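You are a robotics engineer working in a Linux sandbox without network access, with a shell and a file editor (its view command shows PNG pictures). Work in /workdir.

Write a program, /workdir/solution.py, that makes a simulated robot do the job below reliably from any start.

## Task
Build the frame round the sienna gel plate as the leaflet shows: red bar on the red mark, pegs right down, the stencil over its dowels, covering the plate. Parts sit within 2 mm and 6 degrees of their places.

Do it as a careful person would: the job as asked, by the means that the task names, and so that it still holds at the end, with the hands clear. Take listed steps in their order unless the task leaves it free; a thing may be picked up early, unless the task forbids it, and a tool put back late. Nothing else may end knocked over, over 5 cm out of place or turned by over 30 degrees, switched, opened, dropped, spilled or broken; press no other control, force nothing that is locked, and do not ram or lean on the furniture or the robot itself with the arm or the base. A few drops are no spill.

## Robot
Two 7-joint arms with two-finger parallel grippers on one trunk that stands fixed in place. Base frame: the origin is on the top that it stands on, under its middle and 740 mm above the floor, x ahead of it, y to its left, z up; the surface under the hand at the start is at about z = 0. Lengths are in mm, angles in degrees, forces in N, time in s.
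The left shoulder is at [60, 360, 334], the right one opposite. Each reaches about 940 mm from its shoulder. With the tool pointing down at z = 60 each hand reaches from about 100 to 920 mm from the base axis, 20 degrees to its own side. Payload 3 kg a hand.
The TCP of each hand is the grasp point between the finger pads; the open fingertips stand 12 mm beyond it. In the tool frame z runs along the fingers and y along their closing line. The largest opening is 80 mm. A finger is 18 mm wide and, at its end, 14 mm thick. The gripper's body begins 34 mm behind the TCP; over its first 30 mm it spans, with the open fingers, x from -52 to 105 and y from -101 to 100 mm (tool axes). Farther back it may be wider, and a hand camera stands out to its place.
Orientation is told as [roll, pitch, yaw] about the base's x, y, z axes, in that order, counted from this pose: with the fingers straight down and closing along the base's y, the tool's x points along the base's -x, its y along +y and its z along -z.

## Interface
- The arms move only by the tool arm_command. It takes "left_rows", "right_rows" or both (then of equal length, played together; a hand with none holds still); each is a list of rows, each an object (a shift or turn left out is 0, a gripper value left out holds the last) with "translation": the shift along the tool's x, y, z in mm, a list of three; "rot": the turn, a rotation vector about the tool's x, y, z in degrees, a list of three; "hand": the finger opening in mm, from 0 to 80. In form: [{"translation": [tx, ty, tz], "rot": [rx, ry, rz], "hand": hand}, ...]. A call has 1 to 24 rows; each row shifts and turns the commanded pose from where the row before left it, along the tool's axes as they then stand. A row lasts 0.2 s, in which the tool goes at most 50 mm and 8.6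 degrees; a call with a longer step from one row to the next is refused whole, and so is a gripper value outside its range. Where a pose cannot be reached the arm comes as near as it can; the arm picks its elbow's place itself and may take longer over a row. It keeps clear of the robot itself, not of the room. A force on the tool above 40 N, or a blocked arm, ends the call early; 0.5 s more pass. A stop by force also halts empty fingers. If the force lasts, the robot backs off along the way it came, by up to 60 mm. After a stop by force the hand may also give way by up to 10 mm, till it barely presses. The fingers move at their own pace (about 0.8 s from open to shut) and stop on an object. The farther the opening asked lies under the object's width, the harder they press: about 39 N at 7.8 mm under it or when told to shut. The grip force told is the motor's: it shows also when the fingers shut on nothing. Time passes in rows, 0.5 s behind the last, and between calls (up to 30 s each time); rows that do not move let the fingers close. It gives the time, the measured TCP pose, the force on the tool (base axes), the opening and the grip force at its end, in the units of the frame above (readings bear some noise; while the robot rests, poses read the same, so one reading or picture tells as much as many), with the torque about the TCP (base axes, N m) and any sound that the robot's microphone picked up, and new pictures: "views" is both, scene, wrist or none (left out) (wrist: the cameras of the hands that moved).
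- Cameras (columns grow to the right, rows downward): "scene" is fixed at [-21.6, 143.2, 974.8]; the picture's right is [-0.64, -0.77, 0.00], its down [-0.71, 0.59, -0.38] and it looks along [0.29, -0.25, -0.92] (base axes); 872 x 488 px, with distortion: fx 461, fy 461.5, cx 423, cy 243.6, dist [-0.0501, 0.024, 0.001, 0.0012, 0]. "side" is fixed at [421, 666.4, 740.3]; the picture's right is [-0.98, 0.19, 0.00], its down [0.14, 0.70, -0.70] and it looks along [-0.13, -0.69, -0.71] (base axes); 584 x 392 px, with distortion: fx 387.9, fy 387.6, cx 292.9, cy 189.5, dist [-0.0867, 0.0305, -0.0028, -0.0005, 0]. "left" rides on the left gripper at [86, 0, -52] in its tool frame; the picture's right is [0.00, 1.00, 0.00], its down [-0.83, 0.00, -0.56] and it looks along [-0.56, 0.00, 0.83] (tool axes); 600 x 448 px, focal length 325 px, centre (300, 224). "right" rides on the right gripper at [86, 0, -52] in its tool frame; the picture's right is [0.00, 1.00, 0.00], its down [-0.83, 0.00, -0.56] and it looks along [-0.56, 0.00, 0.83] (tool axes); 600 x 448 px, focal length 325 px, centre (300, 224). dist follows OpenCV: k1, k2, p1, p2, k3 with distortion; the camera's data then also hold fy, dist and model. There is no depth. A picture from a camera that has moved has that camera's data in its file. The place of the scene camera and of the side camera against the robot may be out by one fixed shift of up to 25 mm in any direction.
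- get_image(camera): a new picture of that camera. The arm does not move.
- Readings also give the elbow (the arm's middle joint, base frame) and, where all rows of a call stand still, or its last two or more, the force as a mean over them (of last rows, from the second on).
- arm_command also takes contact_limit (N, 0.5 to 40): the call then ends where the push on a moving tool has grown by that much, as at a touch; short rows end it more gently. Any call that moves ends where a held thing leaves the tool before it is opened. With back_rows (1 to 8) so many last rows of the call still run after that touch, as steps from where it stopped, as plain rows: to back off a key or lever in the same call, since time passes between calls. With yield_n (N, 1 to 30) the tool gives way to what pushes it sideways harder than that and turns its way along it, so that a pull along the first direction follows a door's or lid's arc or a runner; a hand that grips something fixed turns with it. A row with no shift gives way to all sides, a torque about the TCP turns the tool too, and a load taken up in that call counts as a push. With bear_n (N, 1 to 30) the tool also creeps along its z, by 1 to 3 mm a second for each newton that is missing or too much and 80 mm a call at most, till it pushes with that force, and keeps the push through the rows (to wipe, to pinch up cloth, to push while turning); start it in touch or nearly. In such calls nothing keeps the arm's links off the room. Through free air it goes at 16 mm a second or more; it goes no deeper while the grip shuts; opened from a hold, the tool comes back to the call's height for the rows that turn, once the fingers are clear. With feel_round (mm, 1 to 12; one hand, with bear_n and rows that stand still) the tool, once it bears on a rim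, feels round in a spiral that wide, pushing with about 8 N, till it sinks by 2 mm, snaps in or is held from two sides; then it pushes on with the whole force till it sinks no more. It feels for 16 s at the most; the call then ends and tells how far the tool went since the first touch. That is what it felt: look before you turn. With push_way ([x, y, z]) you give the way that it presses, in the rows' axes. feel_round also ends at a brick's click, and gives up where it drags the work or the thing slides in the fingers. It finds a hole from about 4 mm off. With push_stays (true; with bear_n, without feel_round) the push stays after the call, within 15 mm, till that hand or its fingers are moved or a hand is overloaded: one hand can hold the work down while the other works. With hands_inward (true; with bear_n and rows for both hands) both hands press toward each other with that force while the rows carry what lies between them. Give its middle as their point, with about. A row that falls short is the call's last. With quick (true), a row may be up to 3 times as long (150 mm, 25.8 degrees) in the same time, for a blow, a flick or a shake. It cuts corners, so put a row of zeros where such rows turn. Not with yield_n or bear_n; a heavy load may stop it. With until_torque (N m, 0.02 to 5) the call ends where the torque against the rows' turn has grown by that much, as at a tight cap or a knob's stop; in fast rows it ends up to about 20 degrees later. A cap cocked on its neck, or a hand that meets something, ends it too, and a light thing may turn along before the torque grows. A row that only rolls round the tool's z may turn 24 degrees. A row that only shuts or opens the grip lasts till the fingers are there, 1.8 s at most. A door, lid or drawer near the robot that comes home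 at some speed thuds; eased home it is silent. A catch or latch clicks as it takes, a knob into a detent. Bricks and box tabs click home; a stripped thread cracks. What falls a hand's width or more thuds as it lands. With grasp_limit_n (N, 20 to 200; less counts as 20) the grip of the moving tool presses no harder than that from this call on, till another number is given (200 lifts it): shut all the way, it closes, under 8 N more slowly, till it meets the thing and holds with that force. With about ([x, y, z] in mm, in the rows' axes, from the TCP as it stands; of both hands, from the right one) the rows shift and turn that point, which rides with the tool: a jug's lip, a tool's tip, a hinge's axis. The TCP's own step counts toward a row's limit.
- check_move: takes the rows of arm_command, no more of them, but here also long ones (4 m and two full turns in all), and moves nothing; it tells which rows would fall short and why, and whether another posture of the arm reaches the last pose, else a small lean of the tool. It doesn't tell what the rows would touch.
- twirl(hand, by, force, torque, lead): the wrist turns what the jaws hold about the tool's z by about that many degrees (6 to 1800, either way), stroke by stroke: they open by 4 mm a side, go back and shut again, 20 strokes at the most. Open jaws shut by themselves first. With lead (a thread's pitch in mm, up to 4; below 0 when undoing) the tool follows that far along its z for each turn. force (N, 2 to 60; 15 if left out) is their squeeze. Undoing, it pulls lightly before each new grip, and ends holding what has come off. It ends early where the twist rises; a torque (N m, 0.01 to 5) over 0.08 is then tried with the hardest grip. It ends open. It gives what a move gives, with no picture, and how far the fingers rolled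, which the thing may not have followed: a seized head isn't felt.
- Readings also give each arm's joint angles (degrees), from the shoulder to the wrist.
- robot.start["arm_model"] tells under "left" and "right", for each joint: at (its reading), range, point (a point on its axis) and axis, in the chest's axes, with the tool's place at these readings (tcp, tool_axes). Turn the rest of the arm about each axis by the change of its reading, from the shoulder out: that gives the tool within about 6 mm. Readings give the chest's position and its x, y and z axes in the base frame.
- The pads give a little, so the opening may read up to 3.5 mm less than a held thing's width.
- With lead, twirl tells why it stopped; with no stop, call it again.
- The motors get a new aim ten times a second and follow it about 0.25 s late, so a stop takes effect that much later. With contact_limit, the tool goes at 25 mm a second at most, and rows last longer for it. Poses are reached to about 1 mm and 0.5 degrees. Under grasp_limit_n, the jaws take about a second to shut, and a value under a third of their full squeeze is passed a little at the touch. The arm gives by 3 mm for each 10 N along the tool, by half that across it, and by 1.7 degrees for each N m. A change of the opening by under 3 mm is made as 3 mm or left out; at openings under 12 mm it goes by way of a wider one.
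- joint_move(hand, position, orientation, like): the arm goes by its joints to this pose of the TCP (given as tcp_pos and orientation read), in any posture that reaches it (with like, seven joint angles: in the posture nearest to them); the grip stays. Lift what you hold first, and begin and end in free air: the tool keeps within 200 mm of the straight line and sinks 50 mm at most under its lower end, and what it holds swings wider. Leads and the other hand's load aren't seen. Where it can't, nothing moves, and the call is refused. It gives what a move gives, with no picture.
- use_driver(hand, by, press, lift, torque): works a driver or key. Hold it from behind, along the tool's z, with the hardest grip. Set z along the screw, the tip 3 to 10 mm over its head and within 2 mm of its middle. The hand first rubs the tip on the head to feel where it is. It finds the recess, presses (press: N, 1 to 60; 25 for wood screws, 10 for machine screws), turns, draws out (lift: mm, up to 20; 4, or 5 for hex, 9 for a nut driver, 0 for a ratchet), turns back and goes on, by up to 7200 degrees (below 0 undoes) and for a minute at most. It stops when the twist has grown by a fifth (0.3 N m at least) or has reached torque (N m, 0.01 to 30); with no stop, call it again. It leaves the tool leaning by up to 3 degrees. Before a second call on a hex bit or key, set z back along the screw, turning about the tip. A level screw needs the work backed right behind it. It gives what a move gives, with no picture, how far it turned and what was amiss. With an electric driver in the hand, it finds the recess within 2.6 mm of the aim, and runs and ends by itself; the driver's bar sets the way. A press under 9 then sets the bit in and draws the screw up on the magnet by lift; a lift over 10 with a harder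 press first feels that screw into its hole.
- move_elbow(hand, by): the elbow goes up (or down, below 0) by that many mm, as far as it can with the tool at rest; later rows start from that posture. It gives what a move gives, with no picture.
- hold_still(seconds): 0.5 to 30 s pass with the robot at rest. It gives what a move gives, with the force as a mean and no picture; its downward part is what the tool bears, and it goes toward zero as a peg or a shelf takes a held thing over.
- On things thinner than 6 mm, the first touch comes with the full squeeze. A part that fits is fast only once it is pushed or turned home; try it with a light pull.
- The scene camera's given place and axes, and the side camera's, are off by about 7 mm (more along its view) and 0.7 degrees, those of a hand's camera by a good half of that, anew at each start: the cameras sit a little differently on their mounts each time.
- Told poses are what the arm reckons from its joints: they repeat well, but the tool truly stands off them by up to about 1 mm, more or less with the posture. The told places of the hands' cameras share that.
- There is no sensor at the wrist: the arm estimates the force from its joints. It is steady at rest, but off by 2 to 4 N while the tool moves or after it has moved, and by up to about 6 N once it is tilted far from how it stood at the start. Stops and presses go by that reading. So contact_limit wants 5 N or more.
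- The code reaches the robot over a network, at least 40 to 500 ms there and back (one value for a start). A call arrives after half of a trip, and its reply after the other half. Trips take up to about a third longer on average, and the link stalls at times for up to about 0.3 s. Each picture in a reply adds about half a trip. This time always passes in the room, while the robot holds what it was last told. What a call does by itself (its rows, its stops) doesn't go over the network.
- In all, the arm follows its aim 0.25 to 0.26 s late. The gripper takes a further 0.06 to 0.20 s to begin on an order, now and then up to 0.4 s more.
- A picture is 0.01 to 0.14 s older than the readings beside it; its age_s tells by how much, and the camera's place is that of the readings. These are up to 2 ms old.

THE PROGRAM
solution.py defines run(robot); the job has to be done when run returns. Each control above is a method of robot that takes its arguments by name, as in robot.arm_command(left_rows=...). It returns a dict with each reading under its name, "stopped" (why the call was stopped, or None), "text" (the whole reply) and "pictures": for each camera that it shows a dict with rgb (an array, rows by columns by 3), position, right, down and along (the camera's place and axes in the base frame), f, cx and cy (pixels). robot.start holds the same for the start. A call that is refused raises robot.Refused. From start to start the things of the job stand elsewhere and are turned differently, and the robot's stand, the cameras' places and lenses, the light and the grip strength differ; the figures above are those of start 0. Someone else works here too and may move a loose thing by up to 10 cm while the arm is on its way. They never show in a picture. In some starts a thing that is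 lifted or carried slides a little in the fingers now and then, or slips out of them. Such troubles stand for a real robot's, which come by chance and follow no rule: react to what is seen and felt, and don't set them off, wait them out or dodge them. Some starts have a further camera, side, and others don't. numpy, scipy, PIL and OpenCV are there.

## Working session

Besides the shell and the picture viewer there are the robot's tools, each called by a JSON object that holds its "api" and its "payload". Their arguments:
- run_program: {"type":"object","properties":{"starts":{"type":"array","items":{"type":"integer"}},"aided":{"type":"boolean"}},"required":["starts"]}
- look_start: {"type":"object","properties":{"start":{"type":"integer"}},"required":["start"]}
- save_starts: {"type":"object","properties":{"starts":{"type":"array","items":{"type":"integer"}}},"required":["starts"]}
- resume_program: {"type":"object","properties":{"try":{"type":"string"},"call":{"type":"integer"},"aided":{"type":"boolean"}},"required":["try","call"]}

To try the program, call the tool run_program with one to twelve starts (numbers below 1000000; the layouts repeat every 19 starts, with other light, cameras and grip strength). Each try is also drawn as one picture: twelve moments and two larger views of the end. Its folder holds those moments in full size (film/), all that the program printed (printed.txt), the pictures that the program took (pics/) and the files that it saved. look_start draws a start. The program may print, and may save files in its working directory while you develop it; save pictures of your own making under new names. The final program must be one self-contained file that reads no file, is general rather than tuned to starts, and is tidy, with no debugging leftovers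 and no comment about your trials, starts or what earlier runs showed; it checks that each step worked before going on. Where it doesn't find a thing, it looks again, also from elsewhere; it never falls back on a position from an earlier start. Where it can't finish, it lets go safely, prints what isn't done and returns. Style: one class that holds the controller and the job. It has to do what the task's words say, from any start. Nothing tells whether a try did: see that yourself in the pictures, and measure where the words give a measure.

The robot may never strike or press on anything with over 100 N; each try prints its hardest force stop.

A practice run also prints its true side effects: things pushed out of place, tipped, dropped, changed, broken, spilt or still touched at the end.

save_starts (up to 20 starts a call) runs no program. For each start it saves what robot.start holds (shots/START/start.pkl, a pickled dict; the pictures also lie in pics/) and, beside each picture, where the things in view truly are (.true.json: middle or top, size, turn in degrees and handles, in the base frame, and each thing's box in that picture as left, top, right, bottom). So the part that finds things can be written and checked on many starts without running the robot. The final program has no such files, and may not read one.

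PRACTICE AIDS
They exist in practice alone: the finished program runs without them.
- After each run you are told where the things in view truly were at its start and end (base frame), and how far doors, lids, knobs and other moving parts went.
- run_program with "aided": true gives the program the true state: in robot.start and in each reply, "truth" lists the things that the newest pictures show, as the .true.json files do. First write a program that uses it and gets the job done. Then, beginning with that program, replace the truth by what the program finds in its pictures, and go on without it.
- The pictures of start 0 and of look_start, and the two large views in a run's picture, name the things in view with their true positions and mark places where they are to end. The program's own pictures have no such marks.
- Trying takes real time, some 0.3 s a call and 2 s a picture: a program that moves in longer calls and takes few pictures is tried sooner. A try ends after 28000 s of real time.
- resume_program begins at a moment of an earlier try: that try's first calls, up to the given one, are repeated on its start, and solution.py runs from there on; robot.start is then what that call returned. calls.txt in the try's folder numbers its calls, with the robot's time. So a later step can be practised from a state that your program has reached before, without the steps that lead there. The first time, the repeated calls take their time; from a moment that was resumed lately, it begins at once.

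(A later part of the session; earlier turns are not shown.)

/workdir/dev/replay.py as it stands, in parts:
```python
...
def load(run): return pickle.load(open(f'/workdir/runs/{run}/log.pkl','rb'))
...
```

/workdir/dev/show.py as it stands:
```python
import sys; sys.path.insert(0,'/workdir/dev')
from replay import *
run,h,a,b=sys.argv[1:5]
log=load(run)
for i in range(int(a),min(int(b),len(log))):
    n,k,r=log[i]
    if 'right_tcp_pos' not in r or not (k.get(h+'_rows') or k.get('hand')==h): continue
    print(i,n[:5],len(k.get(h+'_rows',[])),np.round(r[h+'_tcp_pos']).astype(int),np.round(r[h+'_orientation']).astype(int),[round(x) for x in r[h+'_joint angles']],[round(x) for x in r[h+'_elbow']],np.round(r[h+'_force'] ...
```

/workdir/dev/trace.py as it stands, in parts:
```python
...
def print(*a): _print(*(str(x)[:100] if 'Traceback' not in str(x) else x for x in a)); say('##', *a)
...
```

```bash
cd /workdir && cat src/f_job.py
```

```text
    # ------------------------------------------------------------------ taking and handing over

    def look_again(self, hand, part, spread):
        """Fits the part anew in the hand's last picture. Gives the motion from its old pose to the new one."""
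        model, view, before = KINDS[part.kind], self.view(hand), part.pose
        guesses = [before, *(nudged(before, shift) for shift in product((-spread, spread), (-spread, spread), (0,)))]
        fits = [self.fit_loose(model, guess, view, 7) for guess in guesses + part.rivals]
        pose, quality = max(fits, key=lambda fit: fit[1] - min(0.1, 0.01 * norm(np.hstack(gap(before, fit[0])))))
        if quality < (0.3 if model.rods else 0.5):
            self.forget(part)
            self.mistaken.append(part)
            raise self.lost(part.kind, before, 'is not where it was seen')
        part.pose, part.rivals = pose, []
        shift, turn = gap(before, pose)
        if norm(shift) > 8 or pose[:3, 2] @ before[:3, 2] < 0.94:
            raise RuntimeError(f'the {part.kind} rests otherwise than it seemed')
        if model.rods:
            turn = UP * wrapped(heading(pose[:3, 2]) - heading(before[:3, 2])) * (abs(pose[2, 2]) < 0.8)
        return nudged(before, shift, turn) @ inv(before)

    def take(self, part, plan):
        """Grips the part and lifts it. It looks on the way down, and again before the fingers shut."""
        hand, grip = plan.hand, plan.grip
        self.travel(hand, raised(grip, 65), opening=max(50, plan.width + plan.spare), look=True)
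        grip = self.look_again(hand, part, 3) @ grip
        self.move(hand, [raised(grip, 30)], 15, opening=plan.width + plan.spare)
        self.move(hand, [raised(grip, 6)], 4, contact_limit=10)
        self.move(hand, [grip], 2, contact_limit=10, look=True)
        in_sight = self.visible(self.view(hand), placed(part.pose, KINDS[part.kind].points), self.fixed_things()).mean() > 0.55
        if in_sight and norm(gap(grip, self.look_again(hand, part, 2) @ grip)[0]) > 4:
            raise RuntimeError(f'the {part.kind} is not between the fingers')
        self.forget(part)
        self.grasp(hand, part.kind, part.pose, plan.width)
        self.rise(hand, 20, 5)

    def grasp(self, hand, name, pose, width):
        """Shuts the fingers on the part at this pose."""
        held = inv(self.tool(hand)) @ pose
        held[1, 3] = 0
        self.set_fingers(hand, 0)
        if not width - 10 < self.opening(hand) < width + 3:
            raise self.lost(name, pose, 'is not between the shut fingers')
        self.load = SimpleNamespace(hand=hand, kind=name, pose=held)

    def release(self, hand, spare=8):
        """Opens the fingers a little, makes sure that they are free, and draws them up."""
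        self.load = None
        for _ in range(3):
            self.set_fingers(hand, min(80, self.opening(hand) + spare))
            if self.state[f'{hand}_grip_force'] < 5:
                break
        self.rise(hand, 30, 7)

    def fit_load(self, view):
        """Finds out how the load lies in the fingers, where it may have slid."""
        model, expected = KINDS[self.load.kind], view.tool @ self.load.pose
        slides = [(0, 0, 0), (0, 3, 0), (0, 6, 0), (4, 0, 0), (-4, 0, 0), (0, 1, 5), (0, 1, -5), (0, 1, 11), (0, 1, -11)]
        doubt = (0.5, 0.5, 1.5, 0.7, 0.7, 1) if model.rods else (1.5, 1, 2, 0.5, 1, 1)
        fits = [self.fit(model, view.tool @ frame(x, 0, z, pitch=pitch) @ self.load.pose, [view], doubt, reach=6)
                for x, z, pitch in slides]
        pose, quality = max(fits, key=lambda fit: fit[1] - min(0.15, 0.035 * norm(np.hstack(gap(expected, fit[0])))))
        if quality < 0.25 or self.opening(view.hand) < 4:
            raise RuntimeError(f'the {self.load.kind} is not seen in the fingers')
        self.load.pose = inv(view.tool) @ pose
        return model, pose

    def set_down(self, spot):
        """Lowers the load onto a free spot and lets go."""
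        hand, name = self.load.hand, self.load.kind
        put = spot @ inv(self.load.pose)
        self.travel(hand, raised(put, 14))
        self.play(hand, self.rows(self.tool(hand), [raised(put, -1)], 1.2, 2), contact_limit=7)
        self.release(hand)
        self.parts.append(SimpleNamespace(kind=name, pose=spot, merit=0.5, rivals=[]))

    def stand_up(self, part, slot):
        """Takes a lying rod by one end and holds it out aslant, for the other hand to take it lengthwise."""
        model, seat, meetings = KINDS[part.kind], self.base @ slot.pose, {}
        for giver, side in HANDS.items():
            can_finish = self.strain(self.other(giver), tool_pose(seat[:3, 3] + 25 * UP)) < 3
            meetings[giver] = [frame(435, y * side, 125, pitch=45, yaw=twist - 90 * side)
                               for y in (0, 60) for twist in (0, 20, -20) if can_finish]
        ends = [part.pose] + [part.pose @ frame(roll=180)] * (part.kind == 'dowel')
        for end in ends:
            ahead = unit(end[:3, 2])
            across = unit(np.cross(UP, ahead))
            part.pose = end.copy()
            part.pose[:3, :2] = np.c_[np.cross(across, ahead), across]
            plan = self.plan(part, self.grips(part, for_hand_over=True), meetings)
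            if plan:
                break
        else:
            return False
        self.take(part, plan)
        giver, taker = plan.hand, self.other(plan.hand)
        self.travel(giver, plan.put, look=True)
        pose = self.fit_load(self.view(giver))[1]
        grip = self.grip_at(pose, model.tips + 2, 180)
        self.travel(taker, grip @ frame(z=-110), opening=40)
        self.move(taker, [grip @ frame(z=-50)], 20, look=True)
        covers = [(finger_shape(self.opening(giver))[0], self.tool(giver))]
        seen, quality = self.fit(model, pose, [self.view(taker)], (2, 2, 0.7, 1, 1, 1), covers)
        if quality < 0.3:
            raise RuntimeError(f'the {part.kind} is not seen in the other hand')
        grip = nudged(grip, seen[:3, 3] - pose[:3, 3])
        self.move(taker, [grip @ frame(z=-22)], 10)
        self.move(taker, [grip], 3, contact_limit=10)
        self.grasp(taker, part.kind, seen, model.width)
        self.set_fingers(giver, 40)
        self.move(giver, [self.tool(giver) @ frame(z=-135)], 20)
        self.park(giver)
        puts = [seat @ frame(yaw=yaw) @ inv(self.load.pose) for yaw in range(0, 360, 15)]
        self.load.pose = self.load.pose @ frame(yaw=-15 * np.argmin([self.strain(taker, put) for put in puts]))
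        return True

    # ------------------------------------------------------------------ putting parts in

    def aim(self, slot, lift, aside=0):
        """Holds the load above its place and measures both in one picture. Gives the pose of the place."""
        hand = self.load.hand
        self.travel(hand, self.base @ slot.pose @ frame(0, aside, lift + 8) @ inv(self.load.pose))
        for _ in range(3):
            hover = self.base @ slot.pose @ frame(0, aside, lift)
            self.move(hand, [hover @ inv(self.load.pose)], 5, 2, look=True)
            view = self.view(hand)
            load = self.fit_load(view)
            self.track_base(view, [load])
            shift, turn = gap(load[1], self.base @ slot.pose @ frame(0, aside, lift))
            if norm(shift) < 3 and norm(turn) < 2.5:
                return self.seat(slot, view, [load])
            self.rise(hand, 6)
        raise RuntimeError(f'the {slot.kind} does not stay put in the fingers')

    def seat(self, slot, view, covers=()):
        """Where the part belongs. Pegs, dowels and stencil go by the bar under them, which has a little play."""
        if slot.kind.endswith('bar'):
            return self.base @ slot.pose
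        bar = self.slots[2 if slot.pose[0, 3] > 0 else 3]
        covers = [*covers, *(thing for thing in self.fixed_things()[2:] if thing[0] is not KINDS[bar.kind])]
        pose, quality = self.fit(KINDS[bar.kind], self.base @ bar.pose, [view], (0.5, 0.5, 0.02, 0.02, 0.02, 0.2), covers, 3)
        if quality < 0.35:
            raise RuntimeError(f'the {bar.kind} is not seen in its place')
        return pose @ inv(bar.pose) @ slot.pose

    def roll_in(self, slot, seat, steps):
        """Leads a bar through (along, outward, lift, roll) steps, rolled about its outer lower edge."""
        outward = np.sign(slot.pose[:3, 1] @ slot.pose[:3, 3])
        edge = np.array([0, 10 * outward, KINDS[slot.kind].boxes[:, 2].min()])
        way = [seat @ frame(*(edge + [along, outward * out, lift]), -outward * roll) @ frame(*-edge) @ inv(self.load.pose)
               for along, out, lift, roll in steps]
        hand = self.load.hand
        self.move(hand, way[:1], 4, 2)
        if self.play(hand, self.rows(self.tool(hand), way[1:], 0.7, 0.7)):
            self.play(hand, self.rows(self.tool(hand), way[-2:], 0.7, 0.7))

    def put_side_bar(self, slot):
        """Dips one edge into the pocket, lets the pocket's ends and wall guide it, and lays it flat."""
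        self.roll_in(slot, self.aim(slot, 16), [
            (-1.8, -1.5, 6, 5), (-1.8, -1.5, -0.5, 5), (2, -1.5, -0.5, 5), (-1.5, -1.5, -0.5, 5), (0, -1.5, -0.5, 5),
            (0, 1.8, -0.5, 5), (0, 1.5, -1.5, 0), (0, 0, -2, 0)])
        self.release(self.load.hand, 4.5)

    def put_cross_bar(self, slot):
        """Lays the bar in the side bars' notches, a little off lengthwise, and nudges it home."""
        hand = self.load.hand
        end = -HANDS[hand] * np.sign((self.base @ slot.pose)[1, 0])
        seat = self.aim(slot, 24)
        self.roll_in(slot, seat, [(6 * end, out, lift, roll) for out, lift, roll in (
            (-1.5, 19, 5), (-1.5, 13, 5), (1.8, 13, 5), (1.5, 12, 0), (0, 11, 0), (0, 7.5, 0))])
        self.release(hand, 9)
        self.nudge(hand, slot, seat, end, 0.7)

    def nudge_poses(self, slot, seat, end):
        """The poses in which the shut fingers just touch this end of the seated bar."""
        return [self.grip_at(seat, 4, yaw, slide=(KINDS[slot.kind].points[:, 0].max() + 9) * end) for yaw in (0, 180)]

    def nudge(self, hand, slot, seat, end, beyond):
        """Pushes a bar lengthwise from this end, to a little beyond its place, so that it drops in."""
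        push = min(self.nudge_poses(slot, seat, end), key=lambda pose: self.strain(hand, pose))
        back = seat[:3, 0] * end
        self.travel(hand, nudged(push, 11 * back + 26 * UP), opening=0)
        self.move(hand, [nudged(push, 11 * back)], 4, contact_limit=10)
        self.play(hand, self.rows(self.tool(hand), [nudged(push, -beyond * back)], 1, 1))
        self.move(hand, [nudged(push, 4 * back), nudged(push, 4 * back + 35 * UP)], 6)

    def push_down(self, hand, goal, entry, firmness):
        """Pushes the tool down to the goal step by step, giving way sideways. Gives how far it is short.

        It pushes gently while it is still entry mm or more above the goal, then with up to firmness N."""
        self.play(hand, [{}] * 2)
        idle, before = self.force(hand), np.inf
        for _ in range(45):
            shift, push = gap(self.tool(hand), goal)[0], self.force(hand) - idle
            short = -shift[2]
            bottomed = short < 1 and before - short < 0.4 and push[2] > 6
            if short < -1.2 or bottomed or push[2] > (min(firmness, 17) if short > entry else firmness):
                break
            step = np.r_[np.clip(0.35 * shift[:2] + 0.06 * push[:2], -0.6, 0.6), -2.0] @ self.tool(hand)[:3, :3]
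            before = short
            self.play(hand, [{'translation': (step / 2).tolist()}] * 2 + [{}] * 2)
        self.play(hand, self.rows(self.tool(hand), [raised(self.tool(hand), max(0, push[2] - 3) * 0.3)], 2, 1))
        return short

    def put_straight_in(self, slot, depth, firmness, aside=0):
        """Lowers a peg, a dowel or the stencil by depth mm into its place, feeling round where it catches."""
        hand = self.load.hand
        goal = self.aim(slot, depth + 7, aside) @ inv(self.load.pose)
        self.move(hand, [raised(goal, depth + 6)], 4, 1)
        self.move(hand, [raised(goal, depth + 2)], 1.5, 1)
        for attempt in range(3):
            if attempt:
                down = -UP @ self.tool(hand)[:3, :3]
                self.play(hand, [{}] * 3, bear_n=12, feel_round=2 + attempt, push_way=down.tolist())
                self.rise(hand, 2)
                if short > depth - 4 > -gap(self.tool(hand), goal)[0][2] - 3:
                    goal[:2, 3] = self.tool(hand)[:2, 3]
            short = self.push_down(hand, goal, depth - 2.5, firmness)
            if short < 1.2:
                break
        if short > depth - 4:
            self.rise(hand, 20, 4)
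            raise RuntimeError(f'the {slot.kind} does not go in')
        self.release(hand, 11)

    def stand_over(self, slot, lift, opening):
        """Brings a hand over a place. Gives that hand, and its pose with the fingertips on the seated part."""
        top, seat = KINDS[slot.kind].points[:, 2].max(), self.base @ slot.pose
        hand, goal = self.easiest([self.grip_at(frame(*seat[:3, 3]), top, yaw) for yaw in range(0, 360, 30)])
        self.travel(hand, raised(goal, lift), opening=opening)
        return hand, goal

    def press(self, slot, proud):
        """Presses a part that stands proud of its place down with the shut fingertips."""
        hand, goal = self.stand_over(slot, proud + 25, 0)
        self.move(hand, [raised(goal, proud + 3)], 4)
        self.push_down(hand, goal, np.inf, 33)
        self.rise(hand, 30)
        return hand

    def measure(self, hand, slot):
        """Looks at a place from the hand over it, and from high above.

        Gives the pose of the part there and how far its corners are out along its own axes, or None."""
        model, views = KINDS[slot.kind], []
        self.rise(hand, 35, 20, opening=80, look=True)
        for view in (self.view(hand), self.look_down(hand, self.base[0, 3] + 15, self.base[1, 3], 250)):
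            self.track_base(view, [(model, self.base @ slot.pose)])
            views.append((view, self.base))
        for view, base in views:
            view.camera, view.tool = (self.base @ inv(base) @ pose for pose in (view.camera, view.tool))
        seat = self.base @ slot.pose
        doubt = (0.7, 0.7, 3, 2, 2, 1) if model.rods else (3, 2, 3, 3, 2, 1)
        pose, quality = self.best_fit(model, [raised(seat, lift) for lift in (0, 3, 8, 14)], [view for view, _ in views],
                                      doubt, self.fixed_things()[2:], reach=6)
        return (pose, placed(inv(seat) @ pose, model.solids[0]) - model.solids[0]) if quality > 0.35 else None

    def confirm(self, slot, hand=None):
        """Makes sure that the part which was let go in this place sits right down, pressing it if need be."""
        hand = hand or self.stand_over(slot, 30, 80)[0]
        for attempt in range(4):
            found = self.measure(hand, slot)
            if found is None:
                slot.filled = False
                raise self.lost(slot.kind, self.base @ slot.pose, 'is not seen in its place')
            pose, errors = found
            is_bar, (along, across, proud) = slot.kind.endswith('bar'), errors.mean(0)
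            slot.done = proud < 1.2 and np.abs(errors).max() < (1.8 if is_bar else 2.3)
            if slot.done:
                return
            if is_bar and attempt < 3 and np.abs(errors[:, 1]).max() < 3 and abs(along) < 10 and proud < 10:
                end, seat = np.sign(along), self.base @ slot.pose
                hand = self.easiest(self.nudge_poses(slot, seat, end))[0]
                self.nudge(hand, slot, seat, end, 0.7 + 0.7 * attempt)
            elif not is_bar and max(abs(along), abs(across)) < 3:
                hand = self.press(slot, errors[:, 2].max())
            else:
                slot.filled = False
                self.parts.append(SimpleNamespace(kind=slot.kind, pose=pose, merit=0.5, rivals=[]))
                break
        raise RuntimeError(f'the {slot.kind} does not sit right down')

    # ------------------------------------------------------------------ the job

    def fetch(self, slot, may_move=True):
        """Gets a part for this place into a hand, the right way up."""
        model, seat = KINDS[slot.kind], self.base @ slot.pose
        for doubtful in (False, True):
            if not self.loose(slot.kind):
                self.survey([slot.kind], self.last_seen.get(slot.kind), doubtful)
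        if not self.loose(slot.kind):
            self.mistaken = []
            raise RuntimeError(f'no {slot.kind} is found')
        parts = sorted(self.loose(slot.kind), key=lambda part: (part.pose[2, 2] < 0.8, norm(gap(part.pose, seat)[0])))
        for part in parts:
            if part.pose[2, 2] > 0.8:
                turns = range(0, 360, 15 if model.rods else 360 if slot.kind == 'stencil' else 180)
                goals = [seat @ frame(yaw=turn) for turn in turns]
                plan = self.plan(part, self.grips(part), dict.fromkeys(HANDS, goals))
                if plan:
                    self.take(part, plan)
                    self.load.pose = self.load.pose @ frame(yaw=-turns[plan.goal])
                    return
            elif model.rods and self.stand_up(part, slot):
                return
        for part in parts if may_move else ():
            spots = [spot for spot in self.free_spots(part) if slot.kind != 'stencil' or self.handy(spot, seat)]
            plan = self.plan(part, self.grips(part), dict.fromkeys(HANDS, spots))
            if plan:
                self.take(part, plan)
                self.set_down(spots[plan.goal])
                return self.fetch(slot, may_move=False)
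        self.mistaken += parts
        self.parts = [part for part in self.parts if part.kind != slot.kind]
        raise RuntimeError(f'no hand can take the {slot.kind}')

    def install(self, slot):
        if self.base_lost:
            self.find_base()
        if slot.filled:
            return self.confirm(slot)
        self.fetch(slot)
        hand = self.load.hand
        if slot.kind == 'side bar':
            self.put_side_bar(slot)
        elif slot.kind == 'peg':
            self.put_straight_in(slot, 23.6, 28)
        elif slot.kind == 'dowel':
            self.put_straight_in(slot, 16, 32)
        elif slot.kind == 'stencil':
            self.put_straight_in(slot, 20, 15, aside=28)
        else:
            self.put_cross_bar(slot)
        slot.filled = True
        self.confirm(slot, hand)

    def put_aside(self):
        """Sets the load down on a free spot or, failing that, on whatever lies under it."""
        hand = self.load.hand
        try:
            self.rise(hand, 25, 5)
            part = SimpleNamespace(kind=self.load.kind, pose=self.tool(hand) @ self.load.pose)
            spots = sorted(self.free_spots(part), key=lambda spot: self.strain(hand, spot @ inv(self.load.pose)))
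            if spots:
                self.set_down(spots[0])
        except RuntimeError as trouble:
            print(f'Setting down: {trouble}')
        if self.load:
            tool = self.tool(hand)
            self.last_seen[self.load.kind] = tool[:3, 3]
            self.play(hand, self.rows(tool, [raised(tool, 20 - tool[2, 3])], 2, 2), contact_limit=7)
            self.release(hand)

    def recover(self):
        """Puts down what is still held and draws both hands up."""
        if self.load:
            self.last_seen[self.load.kind] = self.tool(self.load.hand)[:3, 3]
            if self.opening(self.load.hand) > 4:
                self.put_aside()
        self.load = None
        for hand in HANDS:
            if self.tool(hand)[2, 3] < 150:
                self.release(hand)

    def persist(self, title, tries, step, *arguments):
        """Tries a step till it works, clearing up after each failure. Gives whether it worked."""
        for attempt in range(tries + 1):
            try:
                if attempt:
                    self.recover()
                if attempt < tries:
                    step(*arguments)
                    return True
            except (RuntimeError, self.robot.Refused) as trouble:
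                print(f'{title}: {trouble}')
        return False

    def prepare(self):
        """Finds the base, calibrates both hand cameras on it and looks for the parts."""
        self.find_base()
        for hand in HANDS:
            self.calibrate(self.other(hand))
        self.survey(list(KINDS))

    def build(self):
        if self.persist('Looking round', 3, self.prepare):
            for slot in self.slots:
                self.tried = []
                if not self.persist(f'Fitting a {slot.kind}', 12, self.install, slot):
                    break
        for hand in HANDS:
            self.persist('Clearing the hands', 2, self.park, hand)
        left = [slot.kind for slot in self.slots if not slot.done]
        print(f'Not done: {", ".join(left)}.' if left else 'The frame is built.')
```

```bash
cd /workdir && for s in 19 22; do echo == $s; grep -v "note_parts" runs/031_start$s/trace.txt | cut -c1-210 | head -40; done
```

```text
== 19
   6   14s fit: calibrate base q0.84 [0.1 0.3 -0.0 0.0 -0.0 0.0]
  10   25s fit: calibrate base q0.87 [-0.2 -0.7 0.4 -0.2 0.2 0.1]
  21   48s plan: side bar (384.5 -167.0 22.4|z 0.00 -0.00 1.00|x178) -> left cost 0.5 open 38 grip (384.5 -167.0 36.9|z -0.00 0.00 -1.00|x-2) put (320.6 -81.7 45.6|z 0.00 0.00 -1.00|x0)
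  24   62s look_again: side bar (386.0 -167.0 22.1|z -0.00 -0.00 1.00|x178) q0.79 ERR[1.0 0.0 0.1] t0/0
  27   69s look_again: side bar (385.6 -166.8 21.7|z -0.00 -0.00 1.00|x178) q0.70 ERR[0.6 0.2 -0.3] t0/0
  28   71s grasp: left w19.1 f30 held (-0.5 0.0 15.2|z -0.00 0.00 -1.00|x-180)
## DROP side bar [374.8 -152.8 84.1] [([374.0, -153.0, 22.0], 0)]
## Fitting a side bar: dropped on purpose
  35   83s recover: done
  38   90s plan: side bar (385.3 183.7 22.4|z 0.00 0.00 1.00|x2) -> right cost 0.9 open 38 grip (385.3 183.7 36.9|z -0.00 -0.00 -1.00|x2) put (320.6 -81.7 45.6|z 0.00 -0.00 -1.00|x0)
  41  101s look_again: side bar (384.9 183.4 22.1|z -0.00 0.00 1.00|x2) q0.80 ERR[-0.1 0.4 0.1] t0/0
  44  108s look_again: side bar (384.9 183.3 21.8|z -0.00 0.00 1.00|x2) q0.68 ERR[-0.1 0.3 -0.2] t0/0
  45  110s grasp: right w19.1 f30 held (-0.0 0.0 15.7|z 0.01 0.00 -1.00|x0)
  49  118s fit_load: side bar held (0.1 -0.0 14.8|z 0.01 0.00 -1.00|x0) w19.1 ERR[-0.2 0.1 -0.5] t0/1
  58  146s measure: side bar err mean [-0.4 0.0 0.2] max 0.4 base [319.6 7.6 24.5] ERR[0.4 0.7 0.2] t0/0
  62  151s plan: side bar (373.4 -152.9 22.3|z 0.00 -0.00 1.00|x179) -> right cost 2.0 open 38 grip (373.4 -152.9 38.8|z -0.00 0.00 -1.00|x-1) put (319.4 97.6 47.5|z 0.00 0.00 -1.00|x0)
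  65  164s look_again: side bar (373.7 -152.8 22.1|z -0.00 0.00 1.00|x179) q0.77 ERR[-0.3 0.2 0.1] t0/0
  68  171s look_again: side bar (373.7 -152.6 21.7|z -0.00 0.00 1.00|x179) q0.65 ERR[-0.3 0.4 -0.3] t0/0
  69  173s grasp: right w18.9 f30 held (0.0 0.0 17.3|z -0.01 -0.01 -1.00|x180)
## DROP side bar [351.2 -48.2 102.7] [([319.0, -83.0, 31.0], 0), ([351.0, -49.0, 50.0], 0)]
## Fitting a side bar: dropped on purpose
  76  186s recover: done
  94  236s plan: side bar (362.4 -48.7 49.4|z -0.00 -0.00 1.00|x179) -> right cost 0.5 open 38 grip (362.4 -48.7 63.9|z 0.00 0.00 -1.00|x-1) put (319.4 97.6 45.5|z -0.00 0.00 -1.00|x0)
## Fitting a side bar: the side bar is not where it was seen
  99  255s recover: hover q0.42 (362.3 -48.3 49.4|z 0.00 -0.00 1.00|x179) ERR[11.3 0.7 -0.6] t0/0 !!
 159  403s plan: side bar (311.2 -102.0 34.5|z -0.00 -0.00 1.00|x0) -> left cost 6.1 open 38 grip (258.2 -102.2 51.3|z -0.34 -0.00 -0.94|x-180) put (266.4 97.5 47.9|z -0.34 -0.00 -0.94|x-180) !!
## Fitting a side bar: the side bar rests otherwise than it seemed
 163  416s recover: hover q0.53 (304.0 -105.8 45.4|z -0.01 -0.00 -1.00|x0) ERR[-15.0 -22.8 14.4] t1/0 !!
 164  416s plan: side bar (304.0 -105.8 45.4|z -0.01 -0.00 -1.00|x0) -> left cost 0.4 open 38 grip (304.1 -105.8 59.9|z -0.01 -0.00 -1.00|x0) put (390.0 -168.2 36.5|z -0.00 -0.00 -1.00|x0)
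## Fitting a side bar: the side bar is not where it was seen
 169  429s recover: hover q0.38 (303.9 -103.8 45.3|z -0.01 0.00 -1.00|x-0) ERR[-15.1 -20.8 14.3] t1/0 !!
 223  560s plan: side bar (358.6 -48.4 49.5|z 0.00 -0.00 1.00|x179) -> right cost 0.7 open 38 grip (358.6 -48.4 64.0|z -0.00 0.00 -1.00|x179) put (319.4 97.6 45.5|z 0.00 -0.00 -1.00|x-180)
## Fitting a side bar: the side bar is not where it was seen
 227  573s recover: hover q0.49 (363.5 -48.3 50.4|z -0.00 -0.00 -1.00|x179) ERR[12.5 0.7 0.4] t0/0 !!
## Fitting a side bar: no side bar is found
 331  821s recover: done
 349  871s plan: side bar (362.4 -48.6 49.4|z -0.00 -0.00 1.00|x179) -> left cost 1.1 open 38 grip (362.4 -48.6 63.9|z 0.00 0.00 -1.00|x-1) put (319.4 97.6 45.5|z 0.00 -0.00 -1.00|x0)
## Fitting a side bar: the side bar is not where it was seen
 354  887s recover: hover q0.45 (363.4 -48.7 50.4|z 0.00 -0.00 1.00|x179) ERR[12.4 0.3 0.4] t0/0 !!
 415 1044s plan: side bar (311.7 -101.9 34.5|z 0.00 0.00 1.00|x0) -> left cost 6.1 open 38 grip (258.7 -102.0 51.4|z 0.34 0.00 -0.94|x0) put (372.4 97.8 47.9|z -0.34 -0.00 -0.94|x-180) !!
== 22
   6   10s fit: calibrate base q0.88 [0.2 0.3 -0.2 -0.3 0.6 -0.0]
   6   10s fit: track_base base q0.88 [1.9 1.2 -0.7 0.1 0.0 0.0]
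  10   18s fit: calibrate base q0.83 [1.3 -0.1 0.1 0.1 -0.2 0.1]
  21   40s plan: side bar (385.7 -166.1 21.5|z 0.00 -0.00 1.00|x178) -> left cost 0.5 open 38 grip (385.7 -166.1 36.0|z -0.00 0.00 -1.00|x-2) put (320.4 -82.1 45.3|z 0.00 -0.00 -1.00|x-0)
  24   52s look_again: side bar (385.0 -166.9 21.3|z -0.00 0.00 1.00|x178) q0.85 ERR[0.0 0.1 -0.7] t0/0
  28   59s grasp: left w19.2 f40 held (-0.1 0.0 14.9|z 0.00 -0.01 -1.00|x180)
## DROP side bar [352.8 -124.2 87.7] [([352.0, -138.0, 22.0], 90)]
## Fitting a side bar: dropped on purpose
  35   68s recover: done
  38   74s plan: side bar (385.1 183.0 21.4|z 0.00 0.00 1.00|x2) -> right cost 0.9 open 38 grip (385.1 183.0 35.9|z -0.00 -0.00 -1.00|x2) put (320.4 -82.1 45.3|z -0.00 -0.00 -1.00|x-0)
  41   83s look_again: side bar (384.3 182.7 21.4|z 0.00 0.00 1.00|x2) q0.87 ERR[-0.7 -0.3 -0.6] t0/0
  45   90s grasp: right w18.8 f40 held (0.7 0.0 14.7|z -0.00 -0.00 -1.00|x-0)
  49   97s fit_load: side bar held (1.2 -0.0 15.9|z -0.01 -0.00 -1.00|x-0) w18.8 ERR[-0.5 -0.5 -0.5] t0/0
  58  120s measure: side bar err mean [-0.3 -0.0 -0.0] max 0.3 base [319.3 8.8 23.8] ERR[-0.6 0.8 -0.7] t0/0
  64  130s plan: side bar (385.4 -184.0 22.0|z -0.07 -1.00 0.00|x176) -> left cost 2.5 open 26 grip (385.5 -184.0 36.5|z -0.01 -0.00 -1.00|x-4) put (388.2 -167.6 36.3|z -0.00 -0.00 -1.00|x-4)
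  67  139s look_again: side bar (385.3 -184.6 21.1|z -0.07 -1.00 0.00|x176) q0.83 ERR[-0.7 0.4 -0.9] t90/90
  70  145s look_again: side bar (385.8 -184.6 21.3|z -0.07 -1.00 0.00|x176) q0.73 ERR[-0.2 0.4 -0.7] t90/90
  71  146s grasp: left w18.1 f40 held (0.3 0.0 14.3|z -0.00 1.00 -0.00|x-180)
## Fitting a side bar: no hand can take the side bar
  79  160s recover: done
  87  180s plan: side bar (388.4 -167.0 22.2|z -0.09 -1.00 -0.00|x175) -> left cost 0.5 open 38 grip (388.6 -167.1 36.7|z -0.01 0.00 -1.00|x-5) put (388.2 -167.6 36.3|z -0.00 0.00 -1.00|x-5)
  90  189s look_again: side bar (388.6 -167.3 21.3|z -0.08 -1.00 -0.00|x175) q0.83 ERR[-0.4 0.7 -0.7] t90/90
  93  195s look_again: side bar (388.9 -167.5 21.2|z -0.09 -1.00 -0.00|x175) q0.71 ERR[-0.1 0.5 -0.8] t90/90
  94  196s grasp: left w18.1 f40 held (0.8 0.0 15.2|z -0.00 1.00 -0.00|x-180)
## Fitting a side bar: no hand can take the side bar
 102  209s recover: done
 152  311s plan: side bar (314.9 -106.9 31.0|z 0.01 1.00 0.00|x180) -> none !!
## Fitting a side bar: no hand can take the side bar
 152  311s recover: done
 206  427s plan: side bar (387.7 -167.5 21.3|z -0.10 -0.99 -0.00|x174) -> left cost 0.6 open 38 grip (387.8 -167.5 35.8|z -0.01 0.00 -1.00|x174) put (388.2 -167.6 36.3|z -0.00 0.00 -1.00|x174)
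 208  435s look_again: side bar (388.0 -168.0 21.4|z -0.10 -0.99 -0.00|x174) q0.89 ERR[0.0 -0.0 -0.6] t90/90
 211  441s look_again: side bar (387.6 -168.1 21.3|z -0.10 -0.99 -0.00|x174) q0.76 ERR[-0.4 -0.1 -0.7] t90/90
 212  443s grasp: left w18.1 f40 held (0.4 0.0 14.1|z 0.00 -1.00 0.01|x0)
## Fitting a side bar: no hand can take the side bar
 220  456s recover: done
 297  613s plan: side bar (394.0 -177.1 37.4|z -0.00 -0.00 1.00|x174) -> right cost 1.0 open 38 grip (394.0 -177.1 51.9|z 0.00 0.00 -1.00|x-6) put (319.8 98.8 44.8|z 0.00 0.00 -1.00|x-0)
## Fitting a side bar: the side bar rests otherwise than it seemed
 302  626s recover: hover q0.89 (387.3 -168.2 21.4|z -0.11 -0.99 -0.00|x174) ERR[-0.7 -0.2 -0.6] t90/90
 305  632s plan: side bar (387.3 -168.2 21.4|z -0.11 -0.99 -0.00|x174) -> left cost 1.2 open 38 grip (372.5 -166.6 36.0|z -0.01 0.00 -1.00|x-6) put (373.3 -165.9 36.3|z -0.00 0.00 -1.00|x-7)
 308  642s look_again: side bar (388.2 -167.8 21.1|z -0.11 -0.99 -0.00|x174) q0.83 ERR[0.2 0.2 -0.9] t90/90
```

```bash
cd /workdir; grep -n "stand_up\|joint\|##" runs/031_start33/trace.txt | cut -c1-160 | head -40
```

```text
9:## DROP side bar [373.3 -253.1 82.1] [([375.0, -252.0, 22.0], 0)]
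10:## Fitting a side bar: dropped on purpose
22:## DROP side bar [337.2 -86.4 103.5] [([338.0, -86.0, 50.0], 0)]
23:## Fitting a side bar: dropped on purpose
31:## Fitting a side bar: the side bar is not where it was seen
50:## Fitting a side bar: the side bar is not where it was seen
74:## Fitting a side bar: no side bar is found
98:## DROP red bar [411.3 -289.8 103.0] [([410.0, -281.0, 20.0], 0)]
99:## Fitting a red bar: dropped on purpose
111:## DROP pale bar [331.3 -228.8 102.4] [([331.0, -230.0, 46.0], 3)]
112:## Fitting a pale bar: dropped on purpose
126:## DROP peg [410.1 -245.9 107.4] [([428.0, -241.0, 19.0], 80)]
127:## Fitting a peg: dropped on purpose
149:## DROP peg [252.7 -259.4 115.2] [([254.0, -259.0, 50.0], 0)]
150:## Fitting a peg: dropped on purpose
174:## Fitting a peg: the peg is not seen in the fingers
175:## [stop] 613 stopped in row 11 (right hand): the force on the tool changed by as much as was asked; the commanded pose now 
182: 630 1189s fit: stand_up peg q0.48 [-0.7 0.8 -0.8 -0.1 -0.0 0.0]
185:## DROP peg [415.7 54.0 155.0] [([383.0, -3.0, 34.0], 1), ([415.0, 59.0, 19.0], 83)]
186:## Fitting a peg: dropped on purpose
200: 669 1266s fit: stand_up peg q0.31 [-0.9 1.5 -1.8 -0.2 -0.0 0.0] !!
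205:## [stop] 696 stopped in row 3 (left hand): it sank and bears again, or is held from two sides; the commanded pose is now th
208: 707 1329s reaches: left NO (255.6 -3.2 63.4|z 0.00 0.00 -1.00|x60) left hand would fall short: row 2, 3, 4 (row 2: joint 1 at its end (1 is at the shoulder
213:## [stop] 727 stopped (left hand): the arm was blocked (hand on something outside); the commanded pose is now the measured o
214:## Fitting a peg: the left arm did not get out of the way
217:## [stop] 729 stopped (left hand): the arm was blocked (hand on something outside); the commanded pose is now the measured o
218:## Fitting a peg: the left arm did not get out of the way
221:## [stop] 731 stopped (left hand): the arm was blocked; the commanded pose is now the measured one
222:## Fitting a peg: the left arm did not get out of the way
225:## [stop] 733 stopped (left hand): the arm was blocked; the commanded pose is now the measured one
226:## Fitting a peg: the left arm did not get out of the way
229:## [stop] 735 stopped (left hand): the arm was blocked (hand on something outside); the commanded pose is now the measured o
230:## Fitting a peg: the left arm did not get out of the way
233:## [stop] 737 stopped (left hand): the arm was blocked; the commanded pose is now the measured one
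234:## Fitting a peg: the left arm did not get out of the way
237:## [stop] 739 stopped (left hand): the arm was blocked; the commanded pose is now the measured one
238:## Fitting a peg: the left arm did not get out of the way
241:## [stop] 741 stopped (left hand): the arm was blocked; the commanded pose is now the measured one
242:## Fitting a peg: the left arm did not get out of the way
245:## [stop] 743 stopped (left hand): the arm was blocked; the commanded pose is now the measured one
```

```bash
cd /workdir && python dev/show.py 031_start33 left 615 732 | cut -c1-140 | awk 'NR<=32 || NR>50'
```

```text
628 arm_c 19 [433  86 226] [  0 -41 -90] [83, -14, -52, 151, 58, 27, -111] [121, 396, 653] [ 1  1 -1] 
629 arm_c 1 [434  86 226] [  0 -40 -90] [83, -14, -52, 151, 57, 27, -110] [121, 395, 653] [1 0 0] 
630 arm_c 7 [433  47 181] [  0 -40 -90] [90, 3, -54, 145, 81, 34, -125] [127, 296, 647] [0 3 0] 
631 arm_c 3 [434  30 157] [  0 -40 -90] [89, 11, -52, 142, 90, 38, -129] [127, 252, 635] [0 1 0] 
632 arm_c 8 [434  15 143] [  0 -40 -90] [88, 15, -49, 140, 94, 39, -130] [127, 227, 625] [ 1  1 -1] 
633 arm_c 1 [434  15 143] [  0 -40 -90] [88, 15, -49, 140, 94, 39, -130] [127, 227, 625] [ 1  1 -1] 
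638 arm_c 5 [415  54 131] [  1 -30 -94] [92, 12, -53, 145, 81, 33, -124] [121, 242, 632] [ 2  0 -1] 
639 arm_c 1 [416  54 131] [  1 -30 -94] [92, 12, -53, 145, 80, 33, -124] [121, 242, 632] [ 2  0 -1] 
640 arm_c 3 [416  54 155] [  1 -30 -94] [94, 6, -55, 147, 72, 30, -118] [122, 277, 644] [2 0 0] 
641 arm_c 1 [416  54 155] [  0 -30 -94] [94, 6, -55, 146, 71, 30, -117] [122, 277, 644] [2 0 1] 
642 arm_c 3 [416  54 231] [  0 -30 -94] [86, -14, -50, 150, 36, 26, -88] [121, 387, 654] [ 1  1 -2] 
643 joint 0 [480 400 330] [ 0  0 20] [4, -22, -8, 142, -3, 60, 17] [18, 375, 658] [1 0 0] 
667 arm_c 19 [435  92 213] [  0 -45 -90] [98, -19, -70, 152, 60, 25, -117] [147, 424, 642] [ 2  2 -1] 
668 arm_c 1 [435  92 214] [  0 -45 -90] [98, -19, -70, 152, 60, 25, -117] [148, 426, 642] [ 1  2 -2] 
669 arm_c 6 [436  48 173] [  0 -45 -90] [135, -18, -100, 146, 75, 20, -129] [196, 382, 630] [1 1 0] 
670 arm_c 3 [434  30 150] [  0 -45 -90] [144, -26, -106, 143, 75, 13, -132] [237, 389, 607] [ 1  1 -2] 
671 arm_c 8 [436  14 136] [  0 -45 -90] [150, -31, -110, 141, 76, 9, -134] [262, 387, 589] [ 1  2 -2] 
672 arm_c 1 [435  15 136] [  0 -45 -90] [150, -32, -109, 141, 77, 8, -134] [263, 388, 588] [-3  2 -1] 
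677 arm_c 15 [255  -3  94] [   0    0 -106] [164, -26, -111, 150, -53, 32, -7] [243, 333, 603] [ 1  1 -1] 
678 arm_c 1 [255  -3  94] [   0    0 -105] [163, -27, -111, 150, -54, 32, -6] [245, 335, 602] [ 1  1 -1] 
679 arm_c 5 [254  -4  86] [   0    1 -105] [164, -32, -111, 148, -60, 35, -1] [266, 340, 587] [1 0 1] 
680 arm_c 1 [254  -4  86] [   0    0 -106] [162, -33, -110, 148, -62, 36, -1] [271, 346, 583] [0 1 1] 
681 arm_c 4 [255  -4  81] [   0    0 -106] [161, -38, -110, 148, -67, 39, 2] [291, 357, 565] [1 1 0] 
682 arm_c 2 [255  -4  81] [   0    0 -106] [161, -38, -110, 148, -67, 39, 2] [290, 357, 565] [0 1 0] 
683 arm_c 4 [255  -4  79] [   0    0 -106] [161, -38, -110, 147, -67, 39, 2] [291, 357, 564] [1 0 0] 
684 arm_c 4 [255  -4  77] [   0    0 -106] [160, -42, -109, 147, -70, 42, 4] [303, 365, 552] [0 0 0] 
685 arm_c 4 [255  -3  75] [   0    0 -106] [160, -42, -110, 147, -71, 42, 4] [304, 365, 551] [1 2 0] 
686 arm_c 4 [255  -4  73] [   0    0 -106] [161, -42, -110, 147, -71, 42, 4] [305, 363, 550] [1 3 0] 
687 arm_c 4 [255  -4  72] [   0    0 -106] [161, -42, -110, 147, -71, 42, 4] [306, 363, 549] [2 4 6] 
688 arm_c 4 [255  -4  71] [   0    0 -106] [160, -44, -110, 146, -73, 43, 5] [311, 367, 543] [2 2 5] 
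689 arm_c 4 [255  -4  69] [   0    0 -106] [161, -44, -110, 146, -73, 43, 5] [312, 366, 542] [1 1 5] 
690 arm_c 4 [255  -4  68] [   0    0 -106] [161, -44, -111, 146, -73, 43, 5] [312, 365, 542] [2 2 8] 
711 arm_c 6 [256  -3  69] [  0   0 -90] [149, -82, -100, 145, -94, 78, 24] [372, 450, 364] [0 0 3] 
712 arm_c 2 [256  -3  68] [  0   0 -90] [149, -82, -100, 145, -94, 78, 24] [372, 450, 364] [0 0 3] 
713 arm_c 4 [256  -4  67] [  0   0 -90] [150, -82, -100, 145, -94, 78, 24] [373, 449, 363] [-1  2  2] 
714 arm_c 4 [255  -3  66] [  0   0 -90] [150, -82, -101, 145, -94, 78, 25] [373, 449, 364] [0 2 5] 
715 arm_c 4 [256  -3  65] [  0   0 -90] [150, -82, -101, 145, -94, 78, 25] [373, 449, 364] [1 2 9] 
716 arm_c 4 [256  -3  64] [  0   0 -90] [150, -82, -101, 145, -94, 77, 25] [373, 449, 363] [ 2  4 10] 
717 arm_c 4 [256  -3  64] [  0   0 -90] [150, -82, -101, 145, -94, 77, 25] [373, 448, 364] [ 4  5 16] 
718 arm_c 2 [256  -3  64] [  0   0 -90] [150, -82, -101, 145, -94, 77, 25] [373, 449, 364] [3 3 8] 
719 arm_c 3 [256  -3  91] [  0   0 -90] [148, -81, -97, 146, -90, 79, 24] [370, 454, 372] [0 2 0] 
720 arm_c 5 [256  -3 127] [  0   0 -90] [147, -81, -91, 147, -86, 82, 24] [367, 460, 383] [1 1 0] 
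721 arm_c 19 [377 -92 158] [ 0 34  0] [163, -82, -95, 105, -50, 86, 84] [385, 372, 369] [1 1 0] 
722 arm_c 4 [376 -94 159] [ 0 34  0] [163, -83, -94, 105, -50, 86, 84] [385, 373, 368] [1 1 1] 
724 arm_c 7 [441  54 189] [ 0 34  0] [142, -80, -90, 113, -48, 95, 75] [356, 487, 387] [-1  1  0] 
725 arm_c 4 [441  54 189] [ 0 34  0] [142, -80, -90, 113, -48, 95, 75] [356, 487, 387] [-1  1  0] 
726 arm_c 2 [441  54 230] [ 0 34  0] [142, -78, -86, 112, -45, 98, 76] [354, 485, 404] [ 0 -1  0] 
727 joint 0 [493 209 403] [-16  15   5] [105, -63, -66, 120, -34, 89, 60] [202, 599, 506] [ 1  1 -1] 
728 arm_c 2 [494 208 403] [-16  15   5] [105, -63, -66, 120, -34, 89, 60] [203, 598, 506] [ 1  1 -1] 
729 joint 0 [492 212 403] [-16  15   5] [105, -63, -66, 120, -34, 89, 60] [201, 598, 507] [-1  0  0] 
730 arm_c 2 [492 212 403] [-16  15   5] [105, -63, -66, 120, -34, 90, 60] [201, 598, 507] [-2  0  0] 
731 joint 0 [491 215 402] [-15  15   5] [104, -63, -66, 120, -34, 90, 60] [198, 599, 509] [1 0 0] 
```

```bash
cd /workdir && cat > /tmp/j1.py <<'EOF'
import sys,glob,pickle,numpy as np
for d in sorted(glob.glob('runs/029_*')+glob.glob('runs/030_*')+glob.glob('runs/031_*')):
    try: log=pickle.load(open(d+'/log.pkl','rb'))
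    except Exception as e: print(d,'no log'); continue
    L=[(i,r) for i,(n,k,r) in enumerate(log) if 'right_elbow' in r]
    out=[]
    for h in ('left','right'):
        J=np.array([r[h+'_joint angles'] for i,r in L]); E=np.array([r[h+'_elbow'] for i,r in L])
        k=np.abs(J[:,0]).argmax()
        out.append('%s j1 %4.0f..%4.0f @%d j3 %4.0f..%4.0f ez %.0f ey %.0f'%(h[0],J[:,0].min(),J[:,0].max(),L[k][0],J[:,2].min(),J[:,2].max(),E[:,2].min(),np.abs(E[:,1]).max()))
    print(d[5:],*out)
    del log
EOF
python /tmp/j1.py
```

```text
029_start11 l j1  -14..  71 @145 j3  -16..  39 ez 444 ey 383 r j1  -44..  66 @311 j3  -28..  47 ez 426 ey 410
029_start2 l j1  -53..  53 @263 j3  -14.. 104 ez 412 ey 379 r j1   -8..  67 @270 j3  -30..  40 ez 419 ey 414
029_start4 l j1 -126..  66 @262 j3  -29.. 117 ez 401 ey 561 r j1 -134..  84 @377 j3  -57.. 129 ez 312 ey 559
029_start6 l j1  -64..  66 @103 j3  -21..  53 ez 441 ey 391 r j1   -8..  64 @361 j3  -27..  28 ez 456 ey 407
029_start8 l j1  -40..  57 @103 j3  -13..  56 ez 431 ey 377 r j1  -14..  74 @262 j3  -30..  50 ez 456 ey 414
029_start9 l j1  -28..  64 @103 j3  -30..  49 ez 444 ey 410 r j1   -7..  70 @264 j3  -30..  28 ez 473 ey 414
030_start11 l j1  -13..  60 @103 j3  -12..  58 ez 429 ey 375 r j1  -16..  54 @346 j3   -2..  44 ez 431 ey 357
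030_start13 l j1  -44..  42 @223 j3    6..  93 ez 398 ey 433 r j1  -10..  56 @270 j3   -8..  55 ez 498 ey 368
030_start14 l j1  -34..  66 @104 j3  -17..  79 ez 328 ey 422 r j1  -19..  54 @358 j3  -11..  48 ez 446 ey 378
030_start15 l j1  -74..  52 @295 j3   -5..  95 ez 329 ey 596 r j1  -23..  80 @342 j3  -42..  26 ez 481 ey 373
030_start17 l j1  -36..  64 @104 j3  -22..  81 ez 317 ey 454 r j1  -27..  53 @276 j3   -5..  51 ez 427 ey 372
030_start7 l j1  -51.. 120 @338 j3  -88.. 101 ez 419 ey 386 r j1  -46..  62 @301 j3  -14..  63 ez 482 ey 454
031_start19 l j1  -15..  40 @418 j3   -8..  61 ez 509 ey 367 r j1   -6..  46 @46 j3  -12..  25 ez 518 ey 375
031_start22 l j1  -15..  41 @310 j3   -7..  48 ez 509 ey 367 r j1   -5..  46 @46 j3  -12..  20 ez 517 ey 383
031_start33 l j1  -26.. 164 @677 j3 -112..  71 ez 323 ey 605 r j1  -76..  58 @636 j3  -10..  90 ez 493 ey 600
031_start35 l j1    1..  52 @92 j3  -20..  42 ez 405 ey 390 r j1  -27..  39 @518 j3  -28..  35 ez 565 ey 395
```

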